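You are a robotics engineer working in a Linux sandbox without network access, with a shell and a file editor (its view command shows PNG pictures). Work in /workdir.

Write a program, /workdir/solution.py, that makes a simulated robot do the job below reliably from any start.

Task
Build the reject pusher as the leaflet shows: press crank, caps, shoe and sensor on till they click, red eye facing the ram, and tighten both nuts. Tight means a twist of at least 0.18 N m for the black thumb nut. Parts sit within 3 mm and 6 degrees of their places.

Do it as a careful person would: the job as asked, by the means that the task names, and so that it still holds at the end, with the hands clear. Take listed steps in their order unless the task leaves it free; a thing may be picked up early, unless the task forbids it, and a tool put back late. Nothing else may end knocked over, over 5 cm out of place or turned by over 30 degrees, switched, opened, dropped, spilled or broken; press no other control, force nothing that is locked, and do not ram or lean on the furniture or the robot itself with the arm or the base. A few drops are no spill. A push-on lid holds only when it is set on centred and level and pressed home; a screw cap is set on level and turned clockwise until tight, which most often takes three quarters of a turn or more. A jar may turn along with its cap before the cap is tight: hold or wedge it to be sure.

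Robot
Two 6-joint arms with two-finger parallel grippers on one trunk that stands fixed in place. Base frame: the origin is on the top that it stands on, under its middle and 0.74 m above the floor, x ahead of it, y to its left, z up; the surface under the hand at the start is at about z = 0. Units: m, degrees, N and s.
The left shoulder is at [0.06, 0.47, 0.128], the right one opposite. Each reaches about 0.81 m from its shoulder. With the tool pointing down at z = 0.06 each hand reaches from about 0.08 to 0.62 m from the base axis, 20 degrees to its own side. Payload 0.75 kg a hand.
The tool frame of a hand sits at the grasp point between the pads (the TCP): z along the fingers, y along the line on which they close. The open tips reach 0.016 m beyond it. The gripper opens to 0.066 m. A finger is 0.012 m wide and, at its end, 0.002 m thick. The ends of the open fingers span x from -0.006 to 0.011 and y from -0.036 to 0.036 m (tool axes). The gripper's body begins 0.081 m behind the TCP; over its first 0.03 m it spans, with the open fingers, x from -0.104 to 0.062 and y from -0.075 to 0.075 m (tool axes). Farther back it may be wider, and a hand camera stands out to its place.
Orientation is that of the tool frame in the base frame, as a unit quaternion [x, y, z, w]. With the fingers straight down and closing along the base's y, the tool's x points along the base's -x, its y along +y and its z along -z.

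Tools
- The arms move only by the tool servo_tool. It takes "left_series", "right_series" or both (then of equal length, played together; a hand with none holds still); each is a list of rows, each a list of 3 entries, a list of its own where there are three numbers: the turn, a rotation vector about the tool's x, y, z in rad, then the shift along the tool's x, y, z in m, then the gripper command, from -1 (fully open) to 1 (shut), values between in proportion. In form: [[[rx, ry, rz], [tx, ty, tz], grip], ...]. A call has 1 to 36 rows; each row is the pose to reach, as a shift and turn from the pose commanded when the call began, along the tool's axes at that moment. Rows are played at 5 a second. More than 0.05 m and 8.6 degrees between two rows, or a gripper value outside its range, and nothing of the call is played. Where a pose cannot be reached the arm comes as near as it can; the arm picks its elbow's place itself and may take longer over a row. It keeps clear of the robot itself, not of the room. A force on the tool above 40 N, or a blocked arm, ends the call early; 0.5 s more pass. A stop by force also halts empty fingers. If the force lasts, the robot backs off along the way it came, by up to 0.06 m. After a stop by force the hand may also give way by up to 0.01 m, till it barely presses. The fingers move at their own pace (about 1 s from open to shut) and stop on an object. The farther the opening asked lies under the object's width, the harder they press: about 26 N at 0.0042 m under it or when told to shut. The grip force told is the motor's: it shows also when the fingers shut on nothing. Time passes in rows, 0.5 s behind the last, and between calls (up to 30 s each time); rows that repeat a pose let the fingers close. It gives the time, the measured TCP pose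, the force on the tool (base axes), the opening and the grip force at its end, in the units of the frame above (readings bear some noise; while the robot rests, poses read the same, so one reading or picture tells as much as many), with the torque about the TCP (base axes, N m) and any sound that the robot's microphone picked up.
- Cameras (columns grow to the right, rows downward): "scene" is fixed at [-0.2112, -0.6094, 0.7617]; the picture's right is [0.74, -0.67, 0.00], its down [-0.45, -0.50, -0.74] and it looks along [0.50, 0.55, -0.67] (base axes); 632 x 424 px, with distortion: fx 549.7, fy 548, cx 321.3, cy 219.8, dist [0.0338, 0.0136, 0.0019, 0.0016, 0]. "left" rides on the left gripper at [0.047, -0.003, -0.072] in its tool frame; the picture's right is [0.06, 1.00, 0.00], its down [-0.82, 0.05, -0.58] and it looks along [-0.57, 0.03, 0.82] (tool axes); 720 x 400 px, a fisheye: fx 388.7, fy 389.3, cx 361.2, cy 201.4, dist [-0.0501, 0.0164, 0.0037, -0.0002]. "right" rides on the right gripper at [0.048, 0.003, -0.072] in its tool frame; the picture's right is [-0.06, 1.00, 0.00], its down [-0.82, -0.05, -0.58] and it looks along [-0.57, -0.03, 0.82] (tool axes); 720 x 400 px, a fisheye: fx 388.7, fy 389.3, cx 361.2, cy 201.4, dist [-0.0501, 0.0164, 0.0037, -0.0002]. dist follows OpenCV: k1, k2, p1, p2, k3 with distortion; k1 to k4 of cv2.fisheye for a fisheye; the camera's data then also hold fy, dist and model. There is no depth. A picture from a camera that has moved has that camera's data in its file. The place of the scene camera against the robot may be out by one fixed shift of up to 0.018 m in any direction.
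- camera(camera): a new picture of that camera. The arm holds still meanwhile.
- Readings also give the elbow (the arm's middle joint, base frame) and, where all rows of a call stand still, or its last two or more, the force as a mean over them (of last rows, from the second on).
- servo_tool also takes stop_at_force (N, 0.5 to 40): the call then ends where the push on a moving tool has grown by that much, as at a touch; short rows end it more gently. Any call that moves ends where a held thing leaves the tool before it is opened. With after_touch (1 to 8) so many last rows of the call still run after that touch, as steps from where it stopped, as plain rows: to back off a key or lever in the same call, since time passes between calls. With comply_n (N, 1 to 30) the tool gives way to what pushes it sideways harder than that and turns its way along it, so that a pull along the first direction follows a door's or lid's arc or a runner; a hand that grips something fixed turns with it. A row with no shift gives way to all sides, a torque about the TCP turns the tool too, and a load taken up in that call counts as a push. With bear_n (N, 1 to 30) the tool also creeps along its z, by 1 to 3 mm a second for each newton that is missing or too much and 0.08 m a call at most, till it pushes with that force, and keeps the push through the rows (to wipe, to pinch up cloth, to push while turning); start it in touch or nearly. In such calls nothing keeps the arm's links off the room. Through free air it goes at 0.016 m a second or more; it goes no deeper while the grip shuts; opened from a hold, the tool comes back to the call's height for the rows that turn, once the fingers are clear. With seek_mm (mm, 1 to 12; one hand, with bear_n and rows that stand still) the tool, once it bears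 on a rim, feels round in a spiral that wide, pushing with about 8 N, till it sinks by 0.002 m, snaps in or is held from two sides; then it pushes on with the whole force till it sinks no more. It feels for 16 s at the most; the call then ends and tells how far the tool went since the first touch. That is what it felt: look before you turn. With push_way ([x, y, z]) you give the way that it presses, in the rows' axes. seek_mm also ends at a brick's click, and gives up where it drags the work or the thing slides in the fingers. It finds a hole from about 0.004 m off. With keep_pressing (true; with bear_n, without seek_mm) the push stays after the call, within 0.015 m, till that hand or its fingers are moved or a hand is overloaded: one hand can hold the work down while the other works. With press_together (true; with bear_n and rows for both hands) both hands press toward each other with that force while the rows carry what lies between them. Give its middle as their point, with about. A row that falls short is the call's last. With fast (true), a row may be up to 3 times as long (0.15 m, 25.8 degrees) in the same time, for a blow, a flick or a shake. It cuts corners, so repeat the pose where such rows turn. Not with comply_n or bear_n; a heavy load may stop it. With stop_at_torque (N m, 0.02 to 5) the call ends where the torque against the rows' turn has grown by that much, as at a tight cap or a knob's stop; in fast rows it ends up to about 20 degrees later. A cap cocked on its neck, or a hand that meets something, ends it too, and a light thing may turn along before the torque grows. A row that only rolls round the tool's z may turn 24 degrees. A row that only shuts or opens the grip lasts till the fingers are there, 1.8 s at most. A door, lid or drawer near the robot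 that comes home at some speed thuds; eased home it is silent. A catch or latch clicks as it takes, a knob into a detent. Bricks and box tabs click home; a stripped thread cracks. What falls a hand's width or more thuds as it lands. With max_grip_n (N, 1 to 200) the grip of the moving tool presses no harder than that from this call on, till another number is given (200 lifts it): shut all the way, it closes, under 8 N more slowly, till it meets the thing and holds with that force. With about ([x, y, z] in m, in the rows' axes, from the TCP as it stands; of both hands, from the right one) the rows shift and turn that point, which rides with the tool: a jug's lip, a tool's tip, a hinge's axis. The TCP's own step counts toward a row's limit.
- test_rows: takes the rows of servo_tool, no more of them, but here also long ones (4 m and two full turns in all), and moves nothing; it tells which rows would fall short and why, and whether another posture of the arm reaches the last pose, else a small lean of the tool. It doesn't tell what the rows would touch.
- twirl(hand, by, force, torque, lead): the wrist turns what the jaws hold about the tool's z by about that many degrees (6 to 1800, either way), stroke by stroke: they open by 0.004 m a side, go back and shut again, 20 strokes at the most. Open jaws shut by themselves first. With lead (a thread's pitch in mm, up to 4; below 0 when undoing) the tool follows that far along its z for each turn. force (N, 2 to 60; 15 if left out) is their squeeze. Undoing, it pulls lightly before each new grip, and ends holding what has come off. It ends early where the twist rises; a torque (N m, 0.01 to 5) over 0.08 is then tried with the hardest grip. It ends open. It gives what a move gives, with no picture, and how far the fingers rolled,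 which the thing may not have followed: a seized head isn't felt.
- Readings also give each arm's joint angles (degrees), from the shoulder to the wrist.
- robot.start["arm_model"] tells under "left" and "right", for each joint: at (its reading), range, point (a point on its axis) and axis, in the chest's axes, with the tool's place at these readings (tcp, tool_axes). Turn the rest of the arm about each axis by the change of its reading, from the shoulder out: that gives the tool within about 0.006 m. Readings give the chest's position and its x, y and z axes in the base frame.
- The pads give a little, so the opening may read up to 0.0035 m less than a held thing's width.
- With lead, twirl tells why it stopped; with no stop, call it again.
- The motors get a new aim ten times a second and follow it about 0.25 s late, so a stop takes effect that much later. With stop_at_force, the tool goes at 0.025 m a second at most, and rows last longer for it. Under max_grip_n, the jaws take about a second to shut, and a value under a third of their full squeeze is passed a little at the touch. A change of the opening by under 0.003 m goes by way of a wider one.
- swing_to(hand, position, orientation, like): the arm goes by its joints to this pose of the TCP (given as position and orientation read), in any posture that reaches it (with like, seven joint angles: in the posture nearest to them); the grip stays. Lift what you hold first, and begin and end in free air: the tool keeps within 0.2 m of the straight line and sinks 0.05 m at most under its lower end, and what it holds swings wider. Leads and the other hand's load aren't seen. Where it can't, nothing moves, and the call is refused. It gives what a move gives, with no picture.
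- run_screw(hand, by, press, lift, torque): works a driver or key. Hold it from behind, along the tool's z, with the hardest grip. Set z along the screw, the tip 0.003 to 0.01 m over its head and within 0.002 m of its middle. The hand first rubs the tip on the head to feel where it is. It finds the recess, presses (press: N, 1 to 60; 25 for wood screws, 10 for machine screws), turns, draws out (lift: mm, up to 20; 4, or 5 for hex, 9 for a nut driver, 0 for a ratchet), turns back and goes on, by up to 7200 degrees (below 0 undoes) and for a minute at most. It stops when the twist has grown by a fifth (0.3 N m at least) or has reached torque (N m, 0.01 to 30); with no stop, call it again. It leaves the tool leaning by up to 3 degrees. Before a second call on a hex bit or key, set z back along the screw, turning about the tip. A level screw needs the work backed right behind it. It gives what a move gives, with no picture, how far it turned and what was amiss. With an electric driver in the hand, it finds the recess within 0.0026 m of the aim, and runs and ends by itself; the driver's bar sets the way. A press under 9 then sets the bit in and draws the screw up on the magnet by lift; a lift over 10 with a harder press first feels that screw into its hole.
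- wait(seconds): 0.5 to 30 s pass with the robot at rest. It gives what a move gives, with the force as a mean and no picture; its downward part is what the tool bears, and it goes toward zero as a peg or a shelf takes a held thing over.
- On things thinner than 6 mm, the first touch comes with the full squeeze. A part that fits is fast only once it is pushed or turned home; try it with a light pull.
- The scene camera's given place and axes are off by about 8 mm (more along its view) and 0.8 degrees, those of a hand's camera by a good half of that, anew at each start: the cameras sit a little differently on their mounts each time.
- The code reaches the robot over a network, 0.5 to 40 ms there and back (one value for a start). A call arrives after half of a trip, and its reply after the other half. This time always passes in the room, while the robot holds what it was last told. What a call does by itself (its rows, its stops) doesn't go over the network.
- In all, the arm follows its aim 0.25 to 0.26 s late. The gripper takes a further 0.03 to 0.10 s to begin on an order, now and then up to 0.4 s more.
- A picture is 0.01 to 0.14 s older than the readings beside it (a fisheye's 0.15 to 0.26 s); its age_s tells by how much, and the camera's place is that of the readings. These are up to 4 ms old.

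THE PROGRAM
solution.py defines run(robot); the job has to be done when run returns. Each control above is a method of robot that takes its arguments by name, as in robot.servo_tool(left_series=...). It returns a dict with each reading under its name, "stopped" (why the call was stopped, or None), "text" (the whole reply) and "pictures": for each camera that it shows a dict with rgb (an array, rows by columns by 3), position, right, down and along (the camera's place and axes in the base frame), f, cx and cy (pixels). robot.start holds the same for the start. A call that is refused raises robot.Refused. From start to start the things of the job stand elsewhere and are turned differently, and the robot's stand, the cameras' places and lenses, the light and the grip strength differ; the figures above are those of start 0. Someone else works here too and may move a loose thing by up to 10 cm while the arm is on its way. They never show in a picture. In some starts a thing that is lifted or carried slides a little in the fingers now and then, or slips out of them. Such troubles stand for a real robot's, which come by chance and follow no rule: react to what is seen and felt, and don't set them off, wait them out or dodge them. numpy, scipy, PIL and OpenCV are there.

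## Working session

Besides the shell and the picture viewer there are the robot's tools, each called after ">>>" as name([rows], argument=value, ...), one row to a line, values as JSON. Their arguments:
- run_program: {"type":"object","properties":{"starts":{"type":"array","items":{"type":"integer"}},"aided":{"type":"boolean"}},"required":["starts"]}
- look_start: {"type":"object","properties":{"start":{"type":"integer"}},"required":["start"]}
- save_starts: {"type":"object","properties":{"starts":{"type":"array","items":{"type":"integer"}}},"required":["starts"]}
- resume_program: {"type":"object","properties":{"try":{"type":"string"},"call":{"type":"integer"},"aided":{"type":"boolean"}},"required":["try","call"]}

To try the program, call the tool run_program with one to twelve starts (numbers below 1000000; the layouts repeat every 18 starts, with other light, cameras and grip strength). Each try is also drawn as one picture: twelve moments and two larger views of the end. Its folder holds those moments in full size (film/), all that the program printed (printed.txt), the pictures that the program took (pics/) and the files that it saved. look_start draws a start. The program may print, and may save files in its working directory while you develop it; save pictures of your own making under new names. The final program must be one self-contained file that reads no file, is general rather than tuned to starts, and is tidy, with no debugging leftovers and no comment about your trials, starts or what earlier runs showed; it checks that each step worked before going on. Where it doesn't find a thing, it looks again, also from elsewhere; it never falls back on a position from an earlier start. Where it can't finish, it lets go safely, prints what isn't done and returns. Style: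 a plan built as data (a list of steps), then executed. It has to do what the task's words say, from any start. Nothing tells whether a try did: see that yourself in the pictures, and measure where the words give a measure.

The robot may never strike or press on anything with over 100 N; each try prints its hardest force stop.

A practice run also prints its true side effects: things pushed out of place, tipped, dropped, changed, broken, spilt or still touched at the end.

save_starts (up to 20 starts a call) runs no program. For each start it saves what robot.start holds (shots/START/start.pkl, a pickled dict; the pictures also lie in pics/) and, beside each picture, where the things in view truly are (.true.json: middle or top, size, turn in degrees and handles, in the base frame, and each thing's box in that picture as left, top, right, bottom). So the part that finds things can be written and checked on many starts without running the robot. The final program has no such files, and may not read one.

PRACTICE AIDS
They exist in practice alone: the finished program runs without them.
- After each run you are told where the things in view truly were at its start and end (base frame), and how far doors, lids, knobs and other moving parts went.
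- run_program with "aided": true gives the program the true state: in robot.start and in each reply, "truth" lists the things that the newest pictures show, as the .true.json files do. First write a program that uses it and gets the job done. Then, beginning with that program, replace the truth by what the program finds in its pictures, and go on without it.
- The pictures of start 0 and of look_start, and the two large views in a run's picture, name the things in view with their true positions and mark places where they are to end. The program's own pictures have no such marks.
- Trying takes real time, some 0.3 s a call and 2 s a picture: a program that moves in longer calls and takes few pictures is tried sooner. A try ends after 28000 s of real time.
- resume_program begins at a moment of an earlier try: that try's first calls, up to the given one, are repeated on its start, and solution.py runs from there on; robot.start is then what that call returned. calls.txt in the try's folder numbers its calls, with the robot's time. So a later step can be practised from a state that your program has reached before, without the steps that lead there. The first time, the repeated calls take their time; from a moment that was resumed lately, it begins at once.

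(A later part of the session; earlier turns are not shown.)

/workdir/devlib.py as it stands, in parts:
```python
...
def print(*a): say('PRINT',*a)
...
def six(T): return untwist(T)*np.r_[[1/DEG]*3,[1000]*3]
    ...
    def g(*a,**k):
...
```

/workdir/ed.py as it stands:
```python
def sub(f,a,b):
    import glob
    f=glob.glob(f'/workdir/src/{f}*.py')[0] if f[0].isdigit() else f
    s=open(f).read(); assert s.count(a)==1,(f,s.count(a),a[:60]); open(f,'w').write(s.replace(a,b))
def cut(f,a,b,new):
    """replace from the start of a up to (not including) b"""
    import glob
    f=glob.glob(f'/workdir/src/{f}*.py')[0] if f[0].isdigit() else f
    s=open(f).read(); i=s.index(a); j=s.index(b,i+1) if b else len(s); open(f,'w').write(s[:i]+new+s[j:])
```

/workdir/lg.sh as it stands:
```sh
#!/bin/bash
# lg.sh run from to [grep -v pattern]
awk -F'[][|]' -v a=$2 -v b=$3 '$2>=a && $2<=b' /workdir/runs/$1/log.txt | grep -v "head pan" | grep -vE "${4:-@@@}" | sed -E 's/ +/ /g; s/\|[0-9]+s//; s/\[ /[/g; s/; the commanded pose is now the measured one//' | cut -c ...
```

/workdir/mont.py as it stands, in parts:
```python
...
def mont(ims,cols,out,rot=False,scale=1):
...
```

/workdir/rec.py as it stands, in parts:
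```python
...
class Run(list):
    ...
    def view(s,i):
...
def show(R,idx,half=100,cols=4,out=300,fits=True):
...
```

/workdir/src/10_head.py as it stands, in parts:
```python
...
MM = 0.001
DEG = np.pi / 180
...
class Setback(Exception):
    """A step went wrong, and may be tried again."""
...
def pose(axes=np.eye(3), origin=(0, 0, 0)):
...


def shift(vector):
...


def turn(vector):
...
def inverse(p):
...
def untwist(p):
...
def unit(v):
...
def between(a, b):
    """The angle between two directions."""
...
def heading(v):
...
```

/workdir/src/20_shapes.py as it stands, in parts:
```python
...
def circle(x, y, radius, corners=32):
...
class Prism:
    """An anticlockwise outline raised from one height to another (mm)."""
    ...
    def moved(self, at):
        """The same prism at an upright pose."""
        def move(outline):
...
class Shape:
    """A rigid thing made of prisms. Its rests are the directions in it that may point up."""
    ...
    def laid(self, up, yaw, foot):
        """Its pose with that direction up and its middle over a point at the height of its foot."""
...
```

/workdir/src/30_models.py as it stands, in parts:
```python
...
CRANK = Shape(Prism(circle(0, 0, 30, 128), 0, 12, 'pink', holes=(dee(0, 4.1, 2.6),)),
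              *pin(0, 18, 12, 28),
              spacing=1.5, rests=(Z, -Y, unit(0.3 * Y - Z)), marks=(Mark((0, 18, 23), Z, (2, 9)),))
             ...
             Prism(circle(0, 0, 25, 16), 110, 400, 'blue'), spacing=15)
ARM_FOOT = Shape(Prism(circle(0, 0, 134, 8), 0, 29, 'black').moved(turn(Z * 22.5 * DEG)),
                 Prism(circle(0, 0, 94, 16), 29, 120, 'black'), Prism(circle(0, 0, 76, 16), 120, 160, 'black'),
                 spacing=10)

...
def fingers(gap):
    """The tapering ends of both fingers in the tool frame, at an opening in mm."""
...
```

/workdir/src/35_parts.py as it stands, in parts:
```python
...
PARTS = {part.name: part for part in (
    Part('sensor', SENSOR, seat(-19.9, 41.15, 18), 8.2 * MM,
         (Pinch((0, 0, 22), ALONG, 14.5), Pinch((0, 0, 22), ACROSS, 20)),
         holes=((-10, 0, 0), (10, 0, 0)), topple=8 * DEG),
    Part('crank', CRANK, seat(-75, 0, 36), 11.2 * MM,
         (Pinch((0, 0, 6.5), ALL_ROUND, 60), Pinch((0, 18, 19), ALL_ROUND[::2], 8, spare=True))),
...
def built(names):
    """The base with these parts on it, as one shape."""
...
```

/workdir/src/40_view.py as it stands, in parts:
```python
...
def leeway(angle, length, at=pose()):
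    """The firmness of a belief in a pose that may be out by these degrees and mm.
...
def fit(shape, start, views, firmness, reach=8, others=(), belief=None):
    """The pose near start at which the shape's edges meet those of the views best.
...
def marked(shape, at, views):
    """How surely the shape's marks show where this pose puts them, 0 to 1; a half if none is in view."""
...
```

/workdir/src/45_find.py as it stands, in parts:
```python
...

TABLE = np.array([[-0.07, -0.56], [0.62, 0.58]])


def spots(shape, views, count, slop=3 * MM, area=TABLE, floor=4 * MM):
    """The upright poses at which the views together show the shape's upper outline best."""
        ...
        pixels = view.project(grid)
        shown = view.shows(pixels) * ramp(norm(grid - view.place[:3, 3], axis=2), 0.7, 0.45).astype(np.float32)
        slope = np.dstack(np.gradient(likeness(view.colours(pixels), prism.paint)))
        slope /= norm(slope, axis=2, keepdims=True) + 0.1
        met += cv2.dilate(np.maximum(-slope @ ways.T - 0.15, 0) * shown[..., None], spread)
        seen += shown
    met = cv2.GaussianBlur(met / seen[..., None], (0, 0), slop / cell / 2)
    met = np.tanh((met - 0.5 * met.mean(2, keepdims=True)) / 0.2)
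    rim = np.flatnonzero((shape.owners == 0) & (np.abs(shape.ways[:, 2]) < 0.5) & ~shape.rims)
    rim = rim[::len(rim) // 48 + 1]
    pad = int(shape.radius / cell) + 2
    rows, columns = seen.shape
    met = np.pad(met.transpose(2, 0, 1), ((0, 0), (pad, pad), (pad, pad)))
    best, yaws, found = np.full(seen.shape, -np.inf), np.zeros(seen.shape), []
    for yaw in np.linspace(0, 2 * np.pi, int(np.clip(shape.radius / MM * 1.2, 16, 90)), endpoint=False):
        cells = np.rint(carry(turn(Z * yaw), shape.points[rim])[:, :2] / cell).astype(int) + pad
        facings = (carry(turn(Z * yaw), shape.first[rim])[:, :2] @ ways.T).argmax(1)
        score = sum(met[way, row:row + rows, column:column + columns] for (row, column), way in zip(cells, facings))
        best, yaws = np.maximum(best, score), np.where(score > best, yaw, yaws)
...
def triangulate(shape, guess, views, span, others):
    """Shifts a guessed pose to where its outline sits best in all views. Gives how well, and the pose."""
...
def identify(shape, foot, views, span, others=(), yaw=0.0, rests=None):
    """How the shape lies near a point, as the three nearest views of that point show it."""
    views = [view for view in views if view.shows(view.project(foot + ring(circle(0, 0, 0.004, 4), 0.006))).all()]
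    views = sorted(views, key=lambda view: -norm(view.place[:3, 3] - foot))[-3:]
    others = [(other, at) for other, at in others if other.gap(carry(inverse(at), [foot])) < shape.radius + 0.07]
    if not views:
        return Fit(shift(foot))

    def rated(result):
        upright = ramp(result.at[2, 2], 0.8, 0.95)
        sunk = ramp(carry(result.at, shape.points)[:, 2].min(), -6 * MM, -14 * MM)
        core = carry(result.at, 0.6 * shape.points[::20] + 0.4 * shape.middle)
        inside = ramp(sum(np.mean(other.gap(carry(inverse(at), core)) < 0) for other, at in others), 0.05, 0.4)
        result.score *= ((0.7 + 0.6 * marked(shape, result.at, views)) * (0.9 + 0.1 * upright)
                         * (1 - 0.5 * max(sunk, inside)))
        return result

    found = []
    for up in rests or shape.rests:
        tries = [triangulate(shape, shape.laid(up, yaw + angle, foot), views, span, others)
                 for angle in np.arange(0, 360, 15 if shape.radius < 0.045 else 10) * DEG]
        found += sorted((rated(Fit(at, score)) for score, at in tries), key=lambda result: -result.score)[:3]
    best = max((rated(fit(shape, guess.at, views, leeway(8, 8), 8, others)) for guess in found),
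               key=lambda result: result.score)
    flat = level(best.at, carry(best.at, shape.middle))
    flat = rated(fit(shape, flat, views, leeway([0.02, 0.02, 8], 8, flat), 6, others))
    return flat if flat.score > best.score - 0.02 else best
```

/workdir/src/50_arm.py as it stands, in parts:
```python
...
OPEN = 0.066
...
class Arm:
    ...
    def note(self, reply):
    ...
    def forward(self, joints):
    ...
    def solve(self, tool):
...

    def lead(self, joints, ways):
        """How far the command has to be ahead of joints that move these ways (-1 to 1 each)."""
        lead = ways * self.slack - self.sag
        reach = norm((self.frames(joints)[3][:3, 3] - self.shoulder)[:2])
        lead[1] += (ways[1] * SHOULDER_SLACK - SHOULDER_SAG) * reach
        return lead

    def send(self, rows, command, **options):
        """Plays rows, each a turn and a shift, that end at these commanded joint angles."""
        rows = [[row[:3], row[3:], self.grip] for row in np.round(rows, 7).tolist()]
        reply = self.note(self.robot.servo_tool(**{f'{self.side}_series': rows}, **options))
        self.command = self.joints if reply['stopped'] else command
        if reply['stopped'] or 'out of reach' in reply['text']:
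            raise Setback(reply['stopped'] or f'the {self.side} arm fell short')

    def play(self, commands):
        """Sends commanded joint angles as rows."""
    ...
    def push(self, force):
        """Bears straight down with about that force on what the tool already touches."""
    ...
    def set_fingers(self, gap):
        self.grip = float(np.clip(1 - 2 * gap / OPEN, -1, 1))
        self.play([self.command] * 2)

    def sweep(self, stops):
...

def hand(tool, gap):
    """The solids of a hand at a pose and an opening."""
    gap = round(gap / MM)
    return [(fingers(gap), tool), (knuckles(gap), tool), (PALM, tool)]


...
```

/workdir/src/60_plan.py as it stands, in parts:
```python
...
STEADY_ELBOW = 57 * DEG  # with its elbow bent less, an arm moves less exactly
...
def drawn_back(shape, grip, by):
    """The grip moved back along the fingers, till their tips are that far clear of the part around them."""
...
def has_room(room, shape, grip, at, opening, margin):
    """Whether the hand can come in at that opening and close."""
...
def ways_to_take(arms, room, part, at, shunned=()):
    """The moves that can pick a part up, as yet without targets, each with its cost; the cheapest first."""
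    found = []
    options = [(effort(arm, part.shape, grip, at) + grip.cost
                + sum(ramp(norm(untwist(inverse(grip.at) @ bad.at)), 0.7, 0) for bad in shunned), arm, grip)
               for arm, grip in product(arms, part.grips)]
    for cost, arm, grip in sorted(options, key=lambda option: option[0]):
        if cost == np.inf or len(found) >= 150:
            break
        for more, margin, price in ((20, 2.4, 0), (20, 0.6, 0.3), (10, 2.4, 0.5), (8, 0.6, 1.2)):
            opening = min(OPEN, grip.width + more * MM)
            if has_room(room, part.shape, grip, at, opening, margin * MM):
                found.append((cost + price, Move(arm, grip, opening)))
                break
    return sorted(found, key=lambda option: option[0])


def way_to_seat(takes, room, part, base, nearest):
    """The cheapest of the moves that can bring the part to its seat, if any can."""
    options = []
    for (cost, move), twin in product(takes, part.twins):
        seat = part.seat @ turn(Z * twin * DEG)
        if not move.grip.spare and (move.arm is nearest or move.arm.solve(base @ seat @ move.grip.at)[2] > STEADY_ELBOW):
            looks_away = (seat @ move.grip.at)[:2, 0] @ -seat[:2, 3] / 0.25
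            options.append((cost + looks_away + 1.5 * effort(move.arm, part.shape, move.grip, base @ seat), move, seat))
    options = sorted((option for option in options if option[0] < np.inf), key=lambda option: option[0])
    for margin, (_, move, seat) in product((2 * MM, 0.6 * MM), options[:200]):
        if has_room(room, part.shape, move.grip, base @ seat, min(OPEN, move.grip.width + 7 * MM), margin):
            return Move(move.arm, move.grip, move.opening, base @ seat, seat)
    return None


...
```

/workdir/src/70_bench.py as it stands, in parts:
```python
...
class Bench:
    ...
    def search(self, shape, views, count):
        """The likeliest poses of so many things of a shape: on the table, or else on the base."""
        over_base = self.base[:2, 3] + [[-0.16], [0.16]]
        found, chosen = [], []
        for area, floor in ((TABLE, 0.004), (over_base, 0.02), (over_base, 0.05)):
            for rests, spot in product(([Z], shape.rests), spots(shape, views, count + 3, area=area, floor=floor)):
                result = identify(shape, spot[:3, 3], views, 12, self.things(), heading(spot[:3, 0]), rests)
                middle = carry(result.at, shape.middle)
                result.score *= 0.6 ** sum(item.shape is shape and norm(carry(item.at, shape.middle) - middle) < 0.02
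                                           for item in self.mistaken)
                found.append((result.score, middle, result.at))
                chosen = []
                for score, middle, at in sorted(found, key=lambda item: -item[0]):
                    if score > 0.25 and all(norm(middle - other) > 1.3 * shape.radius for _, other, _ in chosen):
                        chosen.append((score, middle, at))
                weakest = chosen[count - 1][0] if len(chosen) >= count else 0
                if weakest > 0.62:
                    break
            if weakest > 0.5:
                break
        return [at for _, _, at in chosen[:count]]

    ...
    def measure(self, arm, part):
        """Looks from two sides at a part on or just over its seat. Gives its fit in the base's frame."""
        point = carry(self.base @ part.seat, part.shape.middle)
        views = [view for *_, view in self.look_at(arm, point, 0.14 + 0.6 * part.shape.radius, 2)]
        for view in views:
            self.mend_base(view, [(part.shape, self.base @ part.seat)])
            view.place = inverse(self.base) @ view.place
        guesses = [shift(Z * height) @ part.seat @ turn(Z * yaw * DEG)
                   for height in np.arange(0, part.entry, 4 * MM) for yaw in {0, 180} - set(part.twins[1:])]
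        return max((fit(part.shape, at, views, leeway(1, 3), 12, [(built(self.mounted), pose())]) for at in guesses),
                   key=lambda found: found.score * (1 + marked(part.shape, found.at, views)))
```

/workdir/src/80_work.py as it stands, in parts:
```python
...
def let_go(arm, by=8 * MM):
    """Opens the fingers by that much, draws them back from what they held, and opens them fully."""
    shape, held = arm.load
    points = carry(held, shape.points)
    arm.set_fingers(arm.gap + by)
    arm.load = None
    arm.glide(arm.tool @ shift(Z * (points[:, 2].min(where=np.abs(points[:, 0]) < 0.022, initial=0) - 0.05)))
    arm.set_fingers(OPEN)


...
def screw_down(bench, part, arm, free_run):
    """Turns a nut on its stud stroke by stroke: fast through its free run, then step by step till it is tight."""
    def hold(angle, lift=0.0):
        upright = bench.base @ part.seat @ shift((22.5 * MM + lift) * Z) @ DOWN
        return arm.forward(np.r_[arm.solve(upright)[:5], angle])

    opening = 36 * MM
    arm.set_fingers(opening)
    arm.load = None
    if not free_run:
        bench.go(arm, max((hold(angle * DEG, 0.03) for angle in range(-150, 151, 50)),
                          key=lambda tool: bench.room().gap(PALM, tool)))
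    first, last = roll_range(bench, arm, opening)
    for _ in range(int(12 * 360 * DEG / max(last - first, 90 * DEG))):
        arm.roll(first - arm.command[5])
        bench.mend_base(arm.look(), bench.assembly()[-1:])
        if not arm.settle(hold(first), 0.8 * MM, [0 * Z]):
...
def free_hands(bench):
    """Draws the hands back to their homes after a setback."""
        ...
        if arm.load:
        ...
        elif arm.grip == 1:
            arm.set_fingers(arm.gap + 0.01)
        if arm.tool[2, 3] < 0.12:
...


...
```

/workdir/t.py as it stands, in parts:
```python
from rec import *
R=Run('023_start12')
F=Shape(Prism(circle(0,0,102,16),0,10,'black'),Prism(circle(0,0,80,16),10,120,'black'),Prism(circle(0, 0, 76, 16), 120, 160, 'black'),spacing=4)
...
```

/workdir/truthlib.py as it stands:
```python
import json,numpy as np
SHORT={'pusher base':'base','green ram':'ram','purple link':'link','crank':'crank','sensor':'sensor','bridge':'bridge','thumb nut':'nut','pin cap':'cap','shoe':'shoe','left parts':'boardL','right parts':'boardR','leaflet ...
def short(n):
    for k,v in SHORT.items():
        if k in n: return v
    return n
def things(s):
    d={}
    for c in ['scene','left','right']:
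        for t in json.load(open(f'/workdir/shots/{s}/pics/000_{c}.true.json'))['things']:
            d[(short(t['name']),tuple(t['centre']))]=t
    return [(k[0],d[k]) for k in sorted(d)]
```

View /workdir/v/a.png

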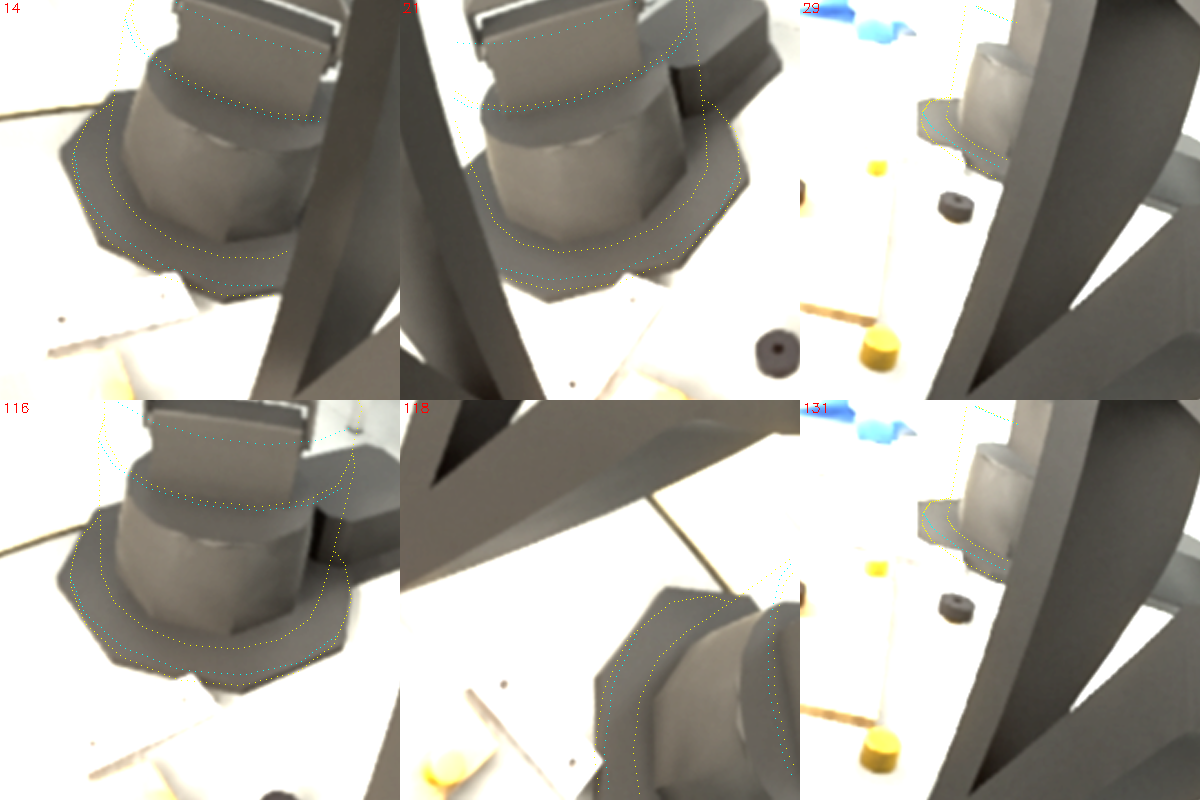

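```bash
cd /workdir && python - <<'E'
from ed import *
sub('30','''ARM_FOOT = Shape(Prism(circle(0, 0, 134, 8), 0, 29, 'black').moved(turn(Z * 22.5 * DEG)),
                 Prism(circle(0, 0, 94, 16), 29, 120, 'black'), Prism(circle(0, 0, 76, 16), 120, 160, 'black'),
                 spacing=10)''','''ARM_FOOT = Shape(Prism(circle(0, 0, 108, 16), 0, 6, 'black'), Prism(circle(0, 0, 94, 16), 6, 120, 'black'),
                 Prism(circle(0, 0, 76, 16), 120, 160, 'black'), spacing=10)''')
sub('45','''    rim = np.flatnonzero((shape.owners == 0) & (np.abs(shape.ways[:, 2]) < 0.5) & ~shape.rims)
    rim = rim[::len(rim) // 48 + 1]
''','''    rim = np.flatnonzero((shape.owners == 0) & (np.abs(shape.ways[:, 2]) < 0.5) & ~shape.rims)
    rim = rim[::len(rim) // 48 + 1]
''')
sub('70','''            for rests, spot in product(([Z], shape.rests), spots(shape, views, count + 3, area=area, floor=floor)):
''','''            places = spots(shape, views, 16 if area is TABLE else 4, area=area, floor=floor)
            for rests, spot in (*product(([Z], shape.rests), places[:count + 3]), *product([[Z]], places[count + 3:])):
''')
sub('50','''    def lead(self, joints, ways):''','''    def shies(self, tools, gap):
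        """Whether the robot would refuse these poses, give or take a little, as too near the arm's own foot."""
        inward = (self.shoulder - tools[0][:3, 3]) * [1, 1, 0]
        if norm(inward) > 0.21:
            return False
        aims = [self.forward(self.solve(shift((unit(inward) - Z) * 4 * MM) @ tool) - self.offsets) for tool in tools]
        rows = [untwist(inverse(self.forward(self.command)) @ aim) for aim in aims]
        return "robot's body" in self.robot.test_rows(**self.series(rows, grip_for(gap)))['text']

    def lead(self, joints, ways):''')
sub('50','''    def send(self, rows, command, **options):
        """Plays rows, each a turn and a shift, that end at these commanded joint angles."""
        rows = [[row[:3], row[3:], self.grip] for row in np.round(rows, 7).tolist()]
        reply = self.note(self.robot.servo_tool(**{f'{self.side}_series': rows}, **options))
''','''    def series(self, rows, grip):
        return {f'{self.side}_series': [[row[:3], row[3:], grip] for row in np.round(rows, 7).tolist()]}

    def send(self, rows, command, **options):
        """Plays rows, each a turn and a shift, that end at these commanded joint angles."""
        reply = self.note(self.robot.servo_tool(**self.series(rows, self.grip), **options))
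''')
sub('50','''        self.grip = float(np.clip(1 - 2 * gap / OPEN, -1, 1))
        self.play([self.command] * 2)
''','''        self.grip = grip_for(gap)
        self.play([self.command] * 2)

    def release(self, gap):
        """Stops bearing down, so that the hand does not sink, and opens the fingers."""
        self.push(0)
        self.set_fingers(gap)
''')
sub('50','''def hand(tool, gap):''','''def grip_for(gap):
    return float(np.clip(1 - 2 * gap / OPEN, -1, 1))


def hand(tool, gap):''')
sub('60','''            if has_room(room, part.shape, grip, at, opening, margin * MM):
                found''','''            if (has_room(room, part.shape, grip, at, opening, margin * MM)
                    and not arm.shies([at @ drawn_back(part.shape, grip, 0.025), at @ grip.at], opening)):
                found''')
sub('60','''        if not move.grip.spare and (move.arm is nearest or move.arm.solve(base @ seat @ move.grip.at)[2] > STEADY_ELBOW):
''','''        steady = move.arm is nearest or move.arm.solve(base @ seat @ move.grip.at)[2] > STEADY_ELBOW
        if steady and not move.grip.spare:
''')
sub('80','''    arm.set_fingers(arm.gap + by)
    arm.load = None''','''    arm.release(arm.gap + by)
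    arm.load = None''')
sub('80','''    arm.set_fingers(opening)
    arm.load = None''','''    arm.release(opening)
    arm.load = None''')
sub('80','''                arm.set_fingers(opening)
                arm.glide''','''                arm.release(opening)
                arm.glide''')
sub('80','''        arm.set_fingers(opening)
    raise Setback('it did not get tight')''','''        arm.release(opening)
    raise Setback('it did not get tight')''')
sub('80','''            arm.set_fingers(arm.gap + 0.01)''','''            arm.release(arm.gap + 0.01)''')
E
cat dev.py | head -30; time python stock.py '023_start12,023_start3,023_start5'; time python idt.py '023_*' | awk '{print $1,$2,$3,$4,$5,$7,$9,$10,$11,$12,$13,$14}' | sed 's/023_start//' | tr '\n' ';' | cut -c1-7000
```

```text
import glob,pickle,time,json,sys
for f in sorted(glob.glob('/workdir/src/[0-9]*.py')): exec(compile(open(f).read(),f,'exec'))
from mont import mont
np.set_printoptions(precision=2,suppress=True,linewidth=200)
def draw(view,items,scale=2,crop=None,gain=1,others=()):
    im=cv2.resize(np.clip(view.rgb*gain,0,255).astype(np.uint8)[:,:,::-1],None,fx=scale,fy=scale,interpolation=cv2.INTER_CUBIC)
    for k,(shape,at) in enumerate(items):
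        t=Trace(shape,at,view,list(others)+[i for j,i in enumerate(items) if j!=k])
        for p,o in zip(t.pixels,t.outline):
            q=tuple(int(round(v)) for v in (p+.5)*scale-.5)
            cv2.circle(im,q,1 if scale>=2 else 0,(0,255,255) if o else (255,255,0),-1)
    if crop is not None:
        x0,y0,x1,y1=[int(c*scale) for c in crop]; im=im[max(0,y0):y1,max(0,x0):x1]
    return im
def six(T): return untwist(T)*np.r_[[1/DEG]*3,[1000]*3]
def refine(build,par,free,views,poses,rounds=4,reach=6,sig=1.5):
    par=dict(par); p0=dict(par)
    for it in range(rounds):
        sh=build(**par); alt=[build(**{**par,k:par[k]+1e-4}) for k in free]
        idx={tuple(p):i for i,p in enumerate(sh.points)}
        D=np.stack([(a.points-sh.points)/1e-4 for a in alt],2)
        H=np.eye(len(free))/sig**2; g=np.array([p0[k]-par[k] for k in free])/sig**2; sc=[]
        for i,v in enumerate(views):
            f=fit(sh,poses[i],[v],leeway(10,30),5); poses[i]=f.at; sc.append(f.score)
            if f.score<0.2: continue
            t=Trace(sh,f.at,v).search(reach); m,w,J=t.compare(f.at,max(1.2,reach*0.7**(it+1)))
            Jp=np.einsum('nk,nkp->np',J[:,3:],D[t.chosen])
            A=J.T*w@J+leeway(10,30);B=J.T*w@Jp;K=np.linalg.solve(A,B)
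            H+=Jp.T*w@Jp-B.T@K; g+=Jp.T*w@m-K.T@(J.T*w@m)
        d=np.linalg.solve(H,g)
023_start12 31s | SEN 1.02 | CRA 0.78 | RAM 0.88 | BRI 0.72 t13/0 | NUT 0.85 | NUT 0.85 | LIN 0.78 | CAP 0.80 | CAP 0.53 | SHO 0.77 | false: []
023_start3 18s | SEN 1.05 | CRA 0.97 | RAM 0.86 | BRI 0.82 t18/0 | NUT 0.88 | NUT 0.70 | LIN 0.75 | CAP 0.86 | CAP 0.80 | SHO 0.81 | false: []
023_start5 18s | SEN 1.13 | CRA 0.89 | RAM 0.90 | BRI 0.84 | NUT 0.94 | NUT 0.93 | LIN 0.78 | CAP 0.84 | CAP 0.84 | SHO 0.85 | false: []
1 34 SENSOR 0.84 m0.94 0/0 -62.0/-61.0 [3.41 0.7 0.21] 2.1s ;1 45 CRANK 0.75 m0.66 0/0 -119.8/-120.0 [3.07 1.05 0.4 ] 1.4s;1 55 RAM 0.81 m0.94 5/5 128.1/128.0 [2.96 1.04 0.36] 2.0s ;1 68 BRIDGE 0.91 m0.97 0/0 143.5/143.0 [4.23 1.93 0.88] 1.3s ;1 78 NUT 0.79 m0.50 0/0 -67.0/83.0 [5.64 1.18 0.81] 1.8s ;1 95 NUT 0.90 m0.89 90/90 7.8/5.0 [5.14 0.75 0.96] 1.7s ;1 101 NUT 0.69 m0.50 90/90 -125.0/-49.0 [5.33 0.97 1.62] 2.0s ;1 130 LINK 0.73 m0.50 0/0 -97.5/-98.0 [3.58 0.9 0.64] 0.9s ;1 140 CAP 0.75 m0.50 3/0 17.5/40.0 [ 5.47 1.24 -1.05] 1.7s;1 150 CAP 0.76 m0.50 0/0 -51.6/20.0 [5.04 1.1 0.18] 1.6s ;1 160 SHOE 0.81 m0.50 0/0 134.6/134.0 [4.66 0.74 0.39] 1.4s ;12 34 SENSOR 0.97 m0.95 0/0 87.4/88.0 [5.49 0.07 0.76] 1.5s ;12 44 CRANK 0.69 m0.50 165/14 70.8/83.0 [ 9.7 -0.91 -14.87] 1.0s;12 89 RAM 0.81 m0.92 0/0 4.6/5.0 [6.46 0.13 0.62] 1.5s ;12 101 BRIDGE 0.23 m0.04 0/0 -0.1/-88.0 [168.01 636.35 -0.93] 1.2s ;12 168 BRIDGE 0.18 m0.03 0/0 180.0/-88.0 [169.01 749.07 -0.75] 1.1s ;12 203 BRIDGE 0.17 m0.50 90/0 119.7/-88.0 [109.42 431.01 20.24] 0.8s ;15 34 SENSOR 1.01 m0.95 0/0 2.2/3.0 [ 2.02 -2.88 0.67] 1.6s;15 44 CRANK 0.85 m0.61 1/0 -140.0/-140.0 [ 1.82 -3.12 1.62] 1.0s;15 54 RAM 0.78 m0.84 77/77 -1.5/-2.0 [ 2.64 -1.85 0.29] 2.5s;15 60 RAM 0.96 m0.92 0/0 110.1/110.0 [ 3.61 -0.2 -0.28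] 2.0s;15 72 BRIDGE 1.05 m0.97 0/0 71.0/71.0 [ 3.06 0.13 -0.16] 1.4s;15 83 NUT 0.89 m0.50 0/0 -73.6/46.0 [ 3.75 -0.87 -0.89] 2.2s;15 122 NUT 0.88 m0.50 0/0 -165.2/45.0 [ 3.77 -0.67 -0.83] 2.2s;15 128 NUT 0.91 m0.50 0/0 78.2/18.0 [ 3.52 -0.14 -0.94] 2.5s;15 150 NUT 0.87 m0.50 0/0 -21.2/98.0 [ 1.77 0.67 -0.86] 2.5s;15 202 LINK 0.81 m0.50 0/0 90.6/-90.0 [ 2.17 -1.35 -0.19] 1.2s;15 212 CAP 0.73 m0.50 34/34 -8.9/-87.0 [3.49 0.22 0.01] 2.5s ;15 222 CAP 0.80 m0.50 0/0 153.6/-131.0 [ 2.53 -0.13 -1.38] 2.2s;15 232 SHOE 0.85 m0.50 0/0 122.2/122.0 [3.08 0.83 0. ] 1.7s;3 34 SENSOR 0.97 m0.95 0/0 -108.0/-107.0 [ 3.91 0.66 -0.42] 2.6s;3 44 CRANK 0.85 m0.74 0/0 -87.3/-86.0 [4.64 0.11 0.04] 1.4s ;3 55 RAM 0.95 m0.92 5/5 -169.2/-169.0 [ 3.41 -0.97 0.85] 2.6s;3 106 BRIDGE 0.80 m0.97 0/0 37.5/-142.0 [ 3.87 -0.02 1.46] 1.5s;3 117 BRIDGE 0.54 m0.14 0/0 -89.7/-90.0 [4.2 0.15 0.2 ] 1.8s;3 127 NUT 0.66 m0.50 47/48 -86.5/156.0 [ 3.87 -0.29 -0.33] 2.6s;3 162 NUT 0.20 m0.50 51/48 84.6/156.0 [-68.34 -6.95 20.96] 2.6s ;3 197 NUT 0.20 m0.75 91/48 89.2/156.0 [-111.52 81.51 43.38] 3.3s ;3 232 NUT 0.22 m0.50 85/48 33.1/156.0 [-74.61 44.55 55.45] 3.4s ;4 34 SENSOR 0.86 m0.95 0/0 93.1/94.0 [-0.15 2.57 -0.73] 1.9s ;4 44 CRANK 0.95 m0.94 0/0 -106.5/-107.0 [ 0.01 3.23 -0.29] 1.2s;4 54 RAM 0.84 m0.95 0/0 -42.9/-43.0 [ 0.68 4.15 -0.24] 2.0s;4 58 RAM 0.04 m0.94 0/0 -133.8/-43.0 [-52.68 -21.55 1.44] 1.6s ;4 93 RAM 0.71 m0.93 0/0 -43.0/-43.0 [ 0.11 4.24 -0.94] 1.6s;4 106 BRIDGE 0.96 m0.97 0/0 -151.9/-152.0 [ 1.76 1.67 -0.41] 1.3s;4 116 NUT 0.84 m0.50 0/0 -26.7/-117.0 [ 0.97 2.11 -0.14] 2.5s;4 136 NUT 0.86 m0.50 0/0 110.4/-100.0 [5.18 2.14 0.2 ] 2.2s;4 156 LINK 0.76 m0.50 0/0 -89.7/-90.0 [-0.1 2.43 -0.12] 1.3s ;4 166 CAP 0.73 m0.50 3/0 -77.0/120.0 [ 0.97 1.53 -2.27] 2.2s;4 177 CAP 0.70 m0.50 0/0 -5.2/-33.0 [ 5.7 1.49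 -1.18] 2.1s;4 187 SHOE 0.82 m0.50 0/0 -177.2/-178.0 [-0.13 0.36 -1.77] 1.9s ;5 34 SENSOR 1.03 m0.95 0/0 0.5/1.0 [-2. 3.2 0.33] 2.4s ;5 44 CRANK 0.90 m0.75 1/0 -76.7/-77.0 [-3.29 3.81 0.62] 1.4s ;5 54 RAM 0.91 m0.94 6/6 64.6/64.0 [-3.43 5.28 -0.39] 1.8s ;5 66 BRIDGE 1.10 m0.97 0/0 26.9/26.0 [0.19 3.71 0.26] 1.6s ;5 76 NUT 0.89 m0.50 0/0 78.5/-42.0 [ 1.81 6.67 -2.44] 2.4s;5 93 NUT 0.92 m0.50 0/0 -43.8/-74.0 [-0.44 3.02 -0.76] 2.4s ;5 145 LINK 0.80 m0.50 1/0 87.0/-93.0 [-2.53 5.74 -0.11] 1.4s ;5 155 CAP 0.64 m0.50 86/86 139.1/161.0 [ 0.93 5.71 -1.59] 2.3s;5 161 CAP 0.84 m0.50 0/0 -174.4/64.0 [-2.32 3.81 -0.95] 2.4s ;5 171 CAP 0.86 m0.50 0/0 26.6/-167.0 [ 2.96 5.27 -2.51] 2.2s;5 181 SHOE 0.81 m0.50 0/0 -165.3/-166.0 [ 1.56 4.74 -0.11] 1.6s;6 34 SENSOR 0.80 m0.86 90/90 -114.3/-12.0 [ 9.23 -0.19 0.6 ];6 40 SENSOR 0.71 m0.81 90/90 -100.4/39.0 [ 8.74 -0.23 0.73] 1.7s;6 46 SENSOR 0.94 m0.95 1/0 40.5/40.0 [ 9.66 -0.85 1.42] 2.1s;6 56 CRANK 0.95 m0.94 0/0 -117.0/-116.0 [ 9.46 -0.68 1.62] 1.2s;6 68 RAM 0.83 m0.91 7/7 -119.6/-119.0 [ 9.06 -0.62 0.72] 1.7s;6 80 BRIDGE 1.12 m0.97 0/0 -8.9/-8.0 [6.94 0.07 0.61] 1.3s ;6 90 NUT 0.84 m0.50 0/0 -127.1/53.0 [ 8.84 2.06 -1.04] 2.7s;6 140 NUT 0.82 m0.50 0/0 -179.1/-149.0 [ 3.82 0.81 -0.49] 2.6s;6 159 LINK 0.82 m0.50 0/0 89.4/-90.0 [ 9.35 -0.4 0.83] 1.5s;6 169 CAP 0.71 m0.50 2/0 -30.3/179.0 [ 4.92 -0.72 -0.64] 2.3s;6 208 CAP 0.72 m0.50 3/0 -82.6/-173.0 [ 5.25 0.24 -0.57] 2.5s;6 218 CAP 0.78 m0.50 0/0 -23.6/-20.0 [ 3.56 0.63 -1.37] 2.0s;6 228 SHOE 0.79 m0.50 0/0 143.5/144.0 [ 5.91 -1.68 -0.24] 1.6s;9 34 SENSOR 0.79 m0.94 0/0 -113.3/-113.0 [ 5.39 -1.33 1.25] 3.4s;9 44 CRANK 0.94 m0.94 0/0 -84.1/-84.0 [6.75 0.87 2.37] 1.8s ;9 54 RAM 0.77 m0.90 5/4 160.2/160.0 [ 6.58 -1.82 0.54] 2.2s;9 66 BRIDGE 0.42 m0.65 4/8 -175.2/2.0 [ 7.18 0.4 -1.43] 1.4s;9 76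 NUT 0.83 m0.50 0/0 100.4/-49.0 [ 8.53 -0.16 0.19] 2.5s;9 82 NUT 0.82 m0.50 0/0 23.3/24.0 [ 8.67 -2.27 -0.17] 3.0s;9 104 NUT 0.85 m0.50 0/0 37.5/8.0 [ 8.91 -0.52 0.4 ];9 110 NUT 0.81 m0.50 0/0 72.3/-75.0 [ 7.76 -1.67 -0.32] 3.3s;9 165 LINK 0.81 m0.50 0/0 -89.5/-90.0 [ 6.95 -0.36 1.74] 1.5s;9 175 CAP 0.81 m0.89 98/98 -114.9/171.0 [8.51 0.72 1.57] 2.5s ;9 186 CAP 0.83 m0.50 0/0 -35.7/-168.0 [ 8.8 -0.19 0.62] 2.4s;9 196 CAP 0.84 m0.50 0/0 17.9/-128.0 [ 9.09 -0.14 0.22] 2.5s;9 206 SHOE 0.87 m0.50 9/8 140.9/141.0 [8.5 0.59 0.39] 2.1s ;
real	1m11.218s
user	1m18.117s
sys	0m1.588s

real	2m56.483s
user	3m9.469s
sys	0m1.153s
```

```bash
cd /workdir && cat > t.py <<'E'
from rec import *
ims=show(Run('023_start12'),[42,43,44],110,3,330)+show(Run('023_start9'),[64,65,66],130,3,330)+show(Run('023_start3'),[113,114,115],130,3,330)
mont(ims,3,'/workdir/v/a.png')
R=Run('023_start12')
n,foot,idx,others,yaw=R[44]['ident']; V=[R.view(k) for k in idx]; sh=CRANK
for up in sh.rests:
    tries=[triangulate(sh,sh.laid(up,yaw+a*DEG,foot),V,30,[]) for a in range(0,360,15)]
    tries.sort(key=lambda t:-t[0]*(0.7+.6*marked(sh,t[1],V)))
    out=[]
    for s,at in tries[:4]:
        f=fit(sh,at,V,leeway(8,8),8,[]); g=fit(sh,f.at,V,leeway(8,8),8,[])
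        out.append(f'{s:.3f} m{marked(sh,at,V):.2f} y{heading(at[:3,0])/DEG:.0f}-> {f.score:.2f} t{between(f.at[:3,2],Z)/DEG:.0f} y{heading(f.at[:3,0])/DEG:.0f} -> {g.score:.2f}')
    print(f'{between(up,Z)/DEG:.0f}',' | '.join(out))
E
python t.py; ./lg.sh 023_start3 315 340 | grep -v refit
```

```text
0 0.140 m0.51 y115-> 0.69 t15 y118 -> 0.69 | 0.137 m0.28 y40-> 0.69 t15 y25 -> 0.69 | 0.140 m0.17 y145-> 0.68 t15 y150 -> 0.69 | 0.139 m0.14 y100-> 0.73 t15 y89 -> 0.78
90 0.060 m0.50 y-20-> 0.09 t92 y-21 -> 0.09 | 0.058 m0.50 y85-> 0.14 t93 y88 -> 0.15 | 0.057 m0.50 y-140-> 0.11 t87 y-141 -> 0.11 | 0.060 m0.32 y70-> 0.11 t92 y74 -> 0.13
163 0.246 m0.50 y85-> 0.77 t165 y85 -> 0.77 | 0.222 m0.50 y100-> 0.77 t165 y98 -> 0.77 | 0.218 m0.50 y70-> 0.77 t165 y70 -> 0.77 | 0.195 m0.50 y115-> 0.77 t165 y113 -> 0.77
[315|p111] lowered; left [1.1 1.2 21.2] F [1.0, 2.1, 12.9]
[323|p112] lower from [-0.3 -0.6 22.8]
[332|p112] lowered; left [0.1 0.1 2.5] F [-1.5, -0.1, 9.3]
[339|p114] SEAT bridge score 0.60 n569 [-0. -0.4 0.2 -2.1 -0.1 4.1] clicked False
[339|p114] PRINT bridge: it does not sit right
[339|p114] free_hands
```

View /workdir/v/a.png

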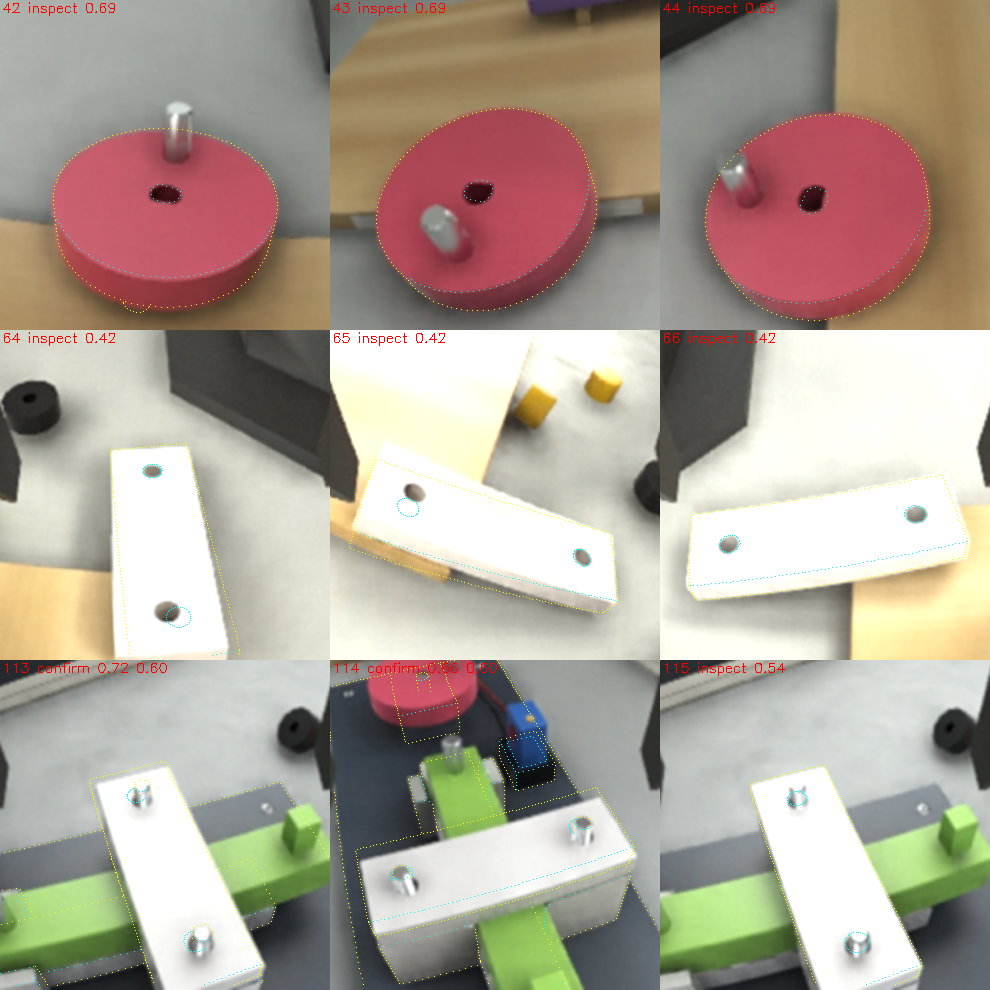

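```bash
cd /workdir && python - <<'E'
from ed import *
sub('45','''TABLE = np.array([[-0.07, -0.56], [0.62, 0.58]])
''','''TABLE = np.array([[-0.07, -0.56], [0.62, 0.58]])
PROPPED = [unit(Z + 0.2 * side) for side in (X, Y, -X, -Y)]  # what points up in a part that lies half on a board
''')
sub('45','for up in rests or shape.rests:','for up in rests or [*shape.rests, *PROPPED]:')
sub('70','''        return max((fit(part.shape, at, views, leeway(1, 3), 12, [(built(self.mounted), pose())]) for at in guesses),
                   key=lambda found: found.score * (1 + marked(part.shape, found.at, views)))''','''        return max((fit(part.shape, at, views, leeway(1, 3), 12, [(built(self.mounted), pose())]) for at in guesses),
                   key=lambda found: found.score * (1 if part.twins[1:] else 1 + marked(part.shape, found.at, views)))''')
E
cat > seat.py <<'E'
from rec import *
names=list(PARTS)
for d in sorted(sum([glob.glob('runs/'+p) for p in sys.argv[1].split(',')],[])):
    R=Run(d[5:]); L=[l for l in open(d+'/log.txt') if 'SEAT' in l]
    for l in L:
        i=int(l.split('|p')[1].split(']')[0]); name=l.split('SEAT ')[1].split(' score')[0]; part=PARTS[name]
        if sys.argv[2] not in name: continue
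        V=[R.view(k) for k in (i-1,i)]
        for v,k in zip(V,(i-1,i)): v.place=inverse(R[k]['fits'][0][1])@v.place
        B=built(tuple(names[:names.index(name)]))
        F=[fit(part.shape,shift(Z*h)@part.seat,V,leeway(1,3),12,[(B,pose())]) for h in np.arange(0,part.entry,4*MM)]
        print(d[5:],name,' | '.join(f'{f.score:.2f} m{marked(part.shape,f.at,V):.2f} {six(inverse(part.seat)@f.at)[3:].round(1)}' for f in F[:3]))
E
python seat.py '023*' bridge; python idt.py '023_start12' CRANK; python idt.py '023_start9,020_start16' BRIDGE; grep -h SEAT runs/023*/log.txt | sed -E 's/^\[[^]]*\] +SEAT //; s/ +/ /g; s/ clicked.*//; s/score //' | sort | awk '{k=$1; if(k!=p) printf "\n"; printf "%s; ", $0; p=k}' | sed -E 's/; (bridge|crank cap|crank|first nut|link|ram cap|ram|second nut|sensor|shoe) /; /g; s/ n[0-9]+//g' | cut -c1-420
```

```text
023_start1 bridge 0.66 m0.12 [ 0.4 -1.2  1.1] | 0.66 m0.12 [ 0.4 -1.3  1.2] | 0.24 m0.10 [-0.6 -1.2  2. ]
023_start15 bridge 0.65 m0.30 [-0.4  0.8  0.3] | 0.65 m0.30 [-0.3  0.8  0.3] | 0.17 m0.37 [0.4 0.8 3.9]
023_start3 bridge 0.71 m0.29 [0.8 0.2 2.1] | 0.71 m0.30 [0.9 0.2 2.2] | 0.60 m0.87 [-2.1 -0.1  4.1]
023_start3 bridge 0.72 m0.41 [ 1.5 -0.3  1.8] | 0.72 m0.41 [ 1.5 -0.3  1.9] | 0.55 m0.24 [-1.2 -0.8  4.3]
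023_start4 bridge 0.65 m0.19 [-0.1  0.5  0.7] | 0.64 m0.19 [-0.2  0.   0.6] | 0.44 m0.54 [0.2 0.3 4.6]
023_start5 bridge 0.67 m0.05 [-0.6  0.2  0.6] | 0.67 m0.05 [-0.6  0.2  0.6] | 0.32 m0.05 [-0.7  0.2  0.6]
023_start6 bridge 0.68 m0.71 [0.2 0.3 0.4] | 0.68 m0.71 [0.2 0.3 0.5] | 0.19 m0.96 [ 1.  -0.3  3.5]
023_start9 bridge 0.72 m0.86 [1.  0.2 1. ] | 0.72 m0.86 [1.  0.2 1. ] | 0.20 m0.42 [ 1.2 -1.7  3.9]
023_start12 44 CRANK 0.90 m0.78 tilt 15/14 yaw 83.3/83.0 [ 5.64 -0.95  0.64] 2.0s
020_start16 74 BRIDGE 1.06 m0.96 tilt 26/26 yaw 179.3/180.0 [ 4.27 -1.69  0.81] 3.5s
023_start9 66 BRIDGE 1.09 m0.97 tilt 8/8 yaw 2.0/2.0 [8.73 0.31 0.87] 4.1s

bridge 0.60 [-0. -0.4 0.2 -2.1 -0.1 4.1]; 0.64 [ 1. 0.5 0.1 -0.2 0. 0.6]; 0.65 [ 0.2 0.4 0.1 -0.3 0.8 0.3]; 0.66 [ 0.8 1.2 -0.2 0.4 -1.2 1.1]; 0.67 [ 0.2 0.6 0.2 -0.6 0.2 0.6]; 0.68 [ 0.9 0.4 -0.3 0.2 0.3 0.5]; 0.72 [ 0.4 1. 0. 1.5 -0.3 1.9]; 0.72 [-0.2 -0.3 -0. 1. 0.2 1. ]; 
crank 0.69 [ 0.4 -0.2 -0.1 -0.5 -0. 0.9]; 0.72 [ 0.1 -0.1 -0.8 0.1 -0.3 0.7]; 0.72 [ 0.1 -0.1 -0.9 -0.4 -0.2 0.8]; 0.72 [-0. -0.2 -0.3 -0.3 -0.1 0.8]; 0.74 [ 0.1 -0.2 -0.1 -0.2 0.3 0.6]; 0.77 [ 0.6 -0.1 0.3 0. -0.5 0.3]; 0.78 [-0.2 -0. 0.2 0.5 0. 1.1]; 0.80 [-0.1 -0. 0.6 0.1 0.3 0.6]; 0.46 [-0.2 0.5 0. -0.1 0.1 -0.3]; 0.56 [ 0.5 0.9 -0.1 0. 0.5 -0.2]; 0.69 [-0.4 0.5 0. 0. 0.1 -0.2]; 0.72 [-0.4 1.2 -0. -0.2 -0.5 -0.3]
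first nut 0.67 [-0.4 -0.2 -1.1 -0.4 0.3 -0.1]; 0.70 [ 0.5 0.2 1.5 -0.5 0.2 0.4]; 0.71 [ 0.5 0.3 -0. 0.2 -0.6 0.2]; 0.76 [0.4 0.5 1.7 0.1 0.5 0.1]; 0.78 [ 0.5 0.2 -2.1 -0.1 -0.1 0.5]; 0.79 [ 0.9 0.2 1.4 0.1 -0.5 0.9]; 
link 0.59 [-0.7 0.2 0. 0.4 -0.1 -0.2]; 0.67 [0.1 0. 0.2 0.3 0.1 0.1]; 0.71 [-1. -0.2 -0. -0.3 0.6 0. ]; 0.73 [-0.2 0.4 0.6 0.6 0.6 -0. ]; 0.74 [-0.1 -0.6 -0.5 1. -0.4 0.3]; 0.75 [-1.3 0.1 0.2 0.9 -0.5 0.6]; 
ram 0.68 [-0.5 -0.1 0.2 -0.6 0.3 0.5]; 0.71 [-1. -0. 0. 0.1 -0.8 0.9]; 0.71 [-0.6 -0. -0.1 0.2 0.3 0.4]; 0.71 [-1. -0. 0.3 1.1 0.6 0.9]; 0.71 [-0.6 -0.1 0.1 0.1 0.7 0.7]; 0.73 [-0.7 -0.1 0.3 -0.1 -0. -0.1]; 0.73 [-0.5 0.1 -0.2 -0.2 0. -0.1]; 0.77 [ 0.1 -0.2 0.2 1. 0.3 0.8]; 0.67 [-0.9 0.6 0. 0.9 -0.3 -0.1]; 0.73 [ 0.1 0.6 0.1 0.7 -0.4 -0.1]; 0.73 [-1.5 0.3 0. 1.6 -0.3 -0. ]; 0.76 [ 0.1 -0.8 -0.1 0.3 0.2 -0.1]; 0.79 [
second nut 0.62 [ 0.4 0.5 -0. -0.1 -0.6 -0.1]; 0.62 [ 0.3 0.2 -0.9 -0.4 -0.4 -0.4]; 0.71 [ 0.2 0.2 -2. -0.7 -0.4 -0.2]; 0.76 [ 0.3 0.3 -1.8 0. -0.1 -0.3]; 0.79 [-0.4 0.1 -1. 0.4 -0. 0.7]; 0.80 [ 0.2 0.2 -1.7 0.3 -0.6 0.3]; 
sensor 0.61 [ 1.3 0.2 0.2 -0.2 0.3 0.9]; 0.71 [-0.6 0.1 -0.5 0. -0.2 1. ]; 0.73 [-0.1 -0.1 -1.3 0.1 0.1 0.4]; 0.74 [-0.3 -0.1 -0.1 0.2 0. 0.5]; 0.78 [-0.5 0.2 -0.5 -0.1 -0.2 0.6]; 0.79 [ 0.2 0.2 -0.3 0.1 -0. 0.2]; 0.80 [-0.1 -0.1 -0.5 -0. 0.2 0.6]; 0.84 [-0.1 0.3 -0. -0.1 0.2 0.6]; 
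shoe 0.85 [ 0.6 0.1 -0.1 -0.1 -0.3 0.2]; 0.85 [ 0.2 -0.1 -0.2 0.1 0.6 0.9]; 0.86 [0. 0.3 0.3 0.1 0.3 0.1]; 0.86 [ 0.1 0.3 -0.1 -0.1 0.2 0.1]; 0.87 [-0.1 0.2 0.1 0.4 0.2 0. ]; 
```

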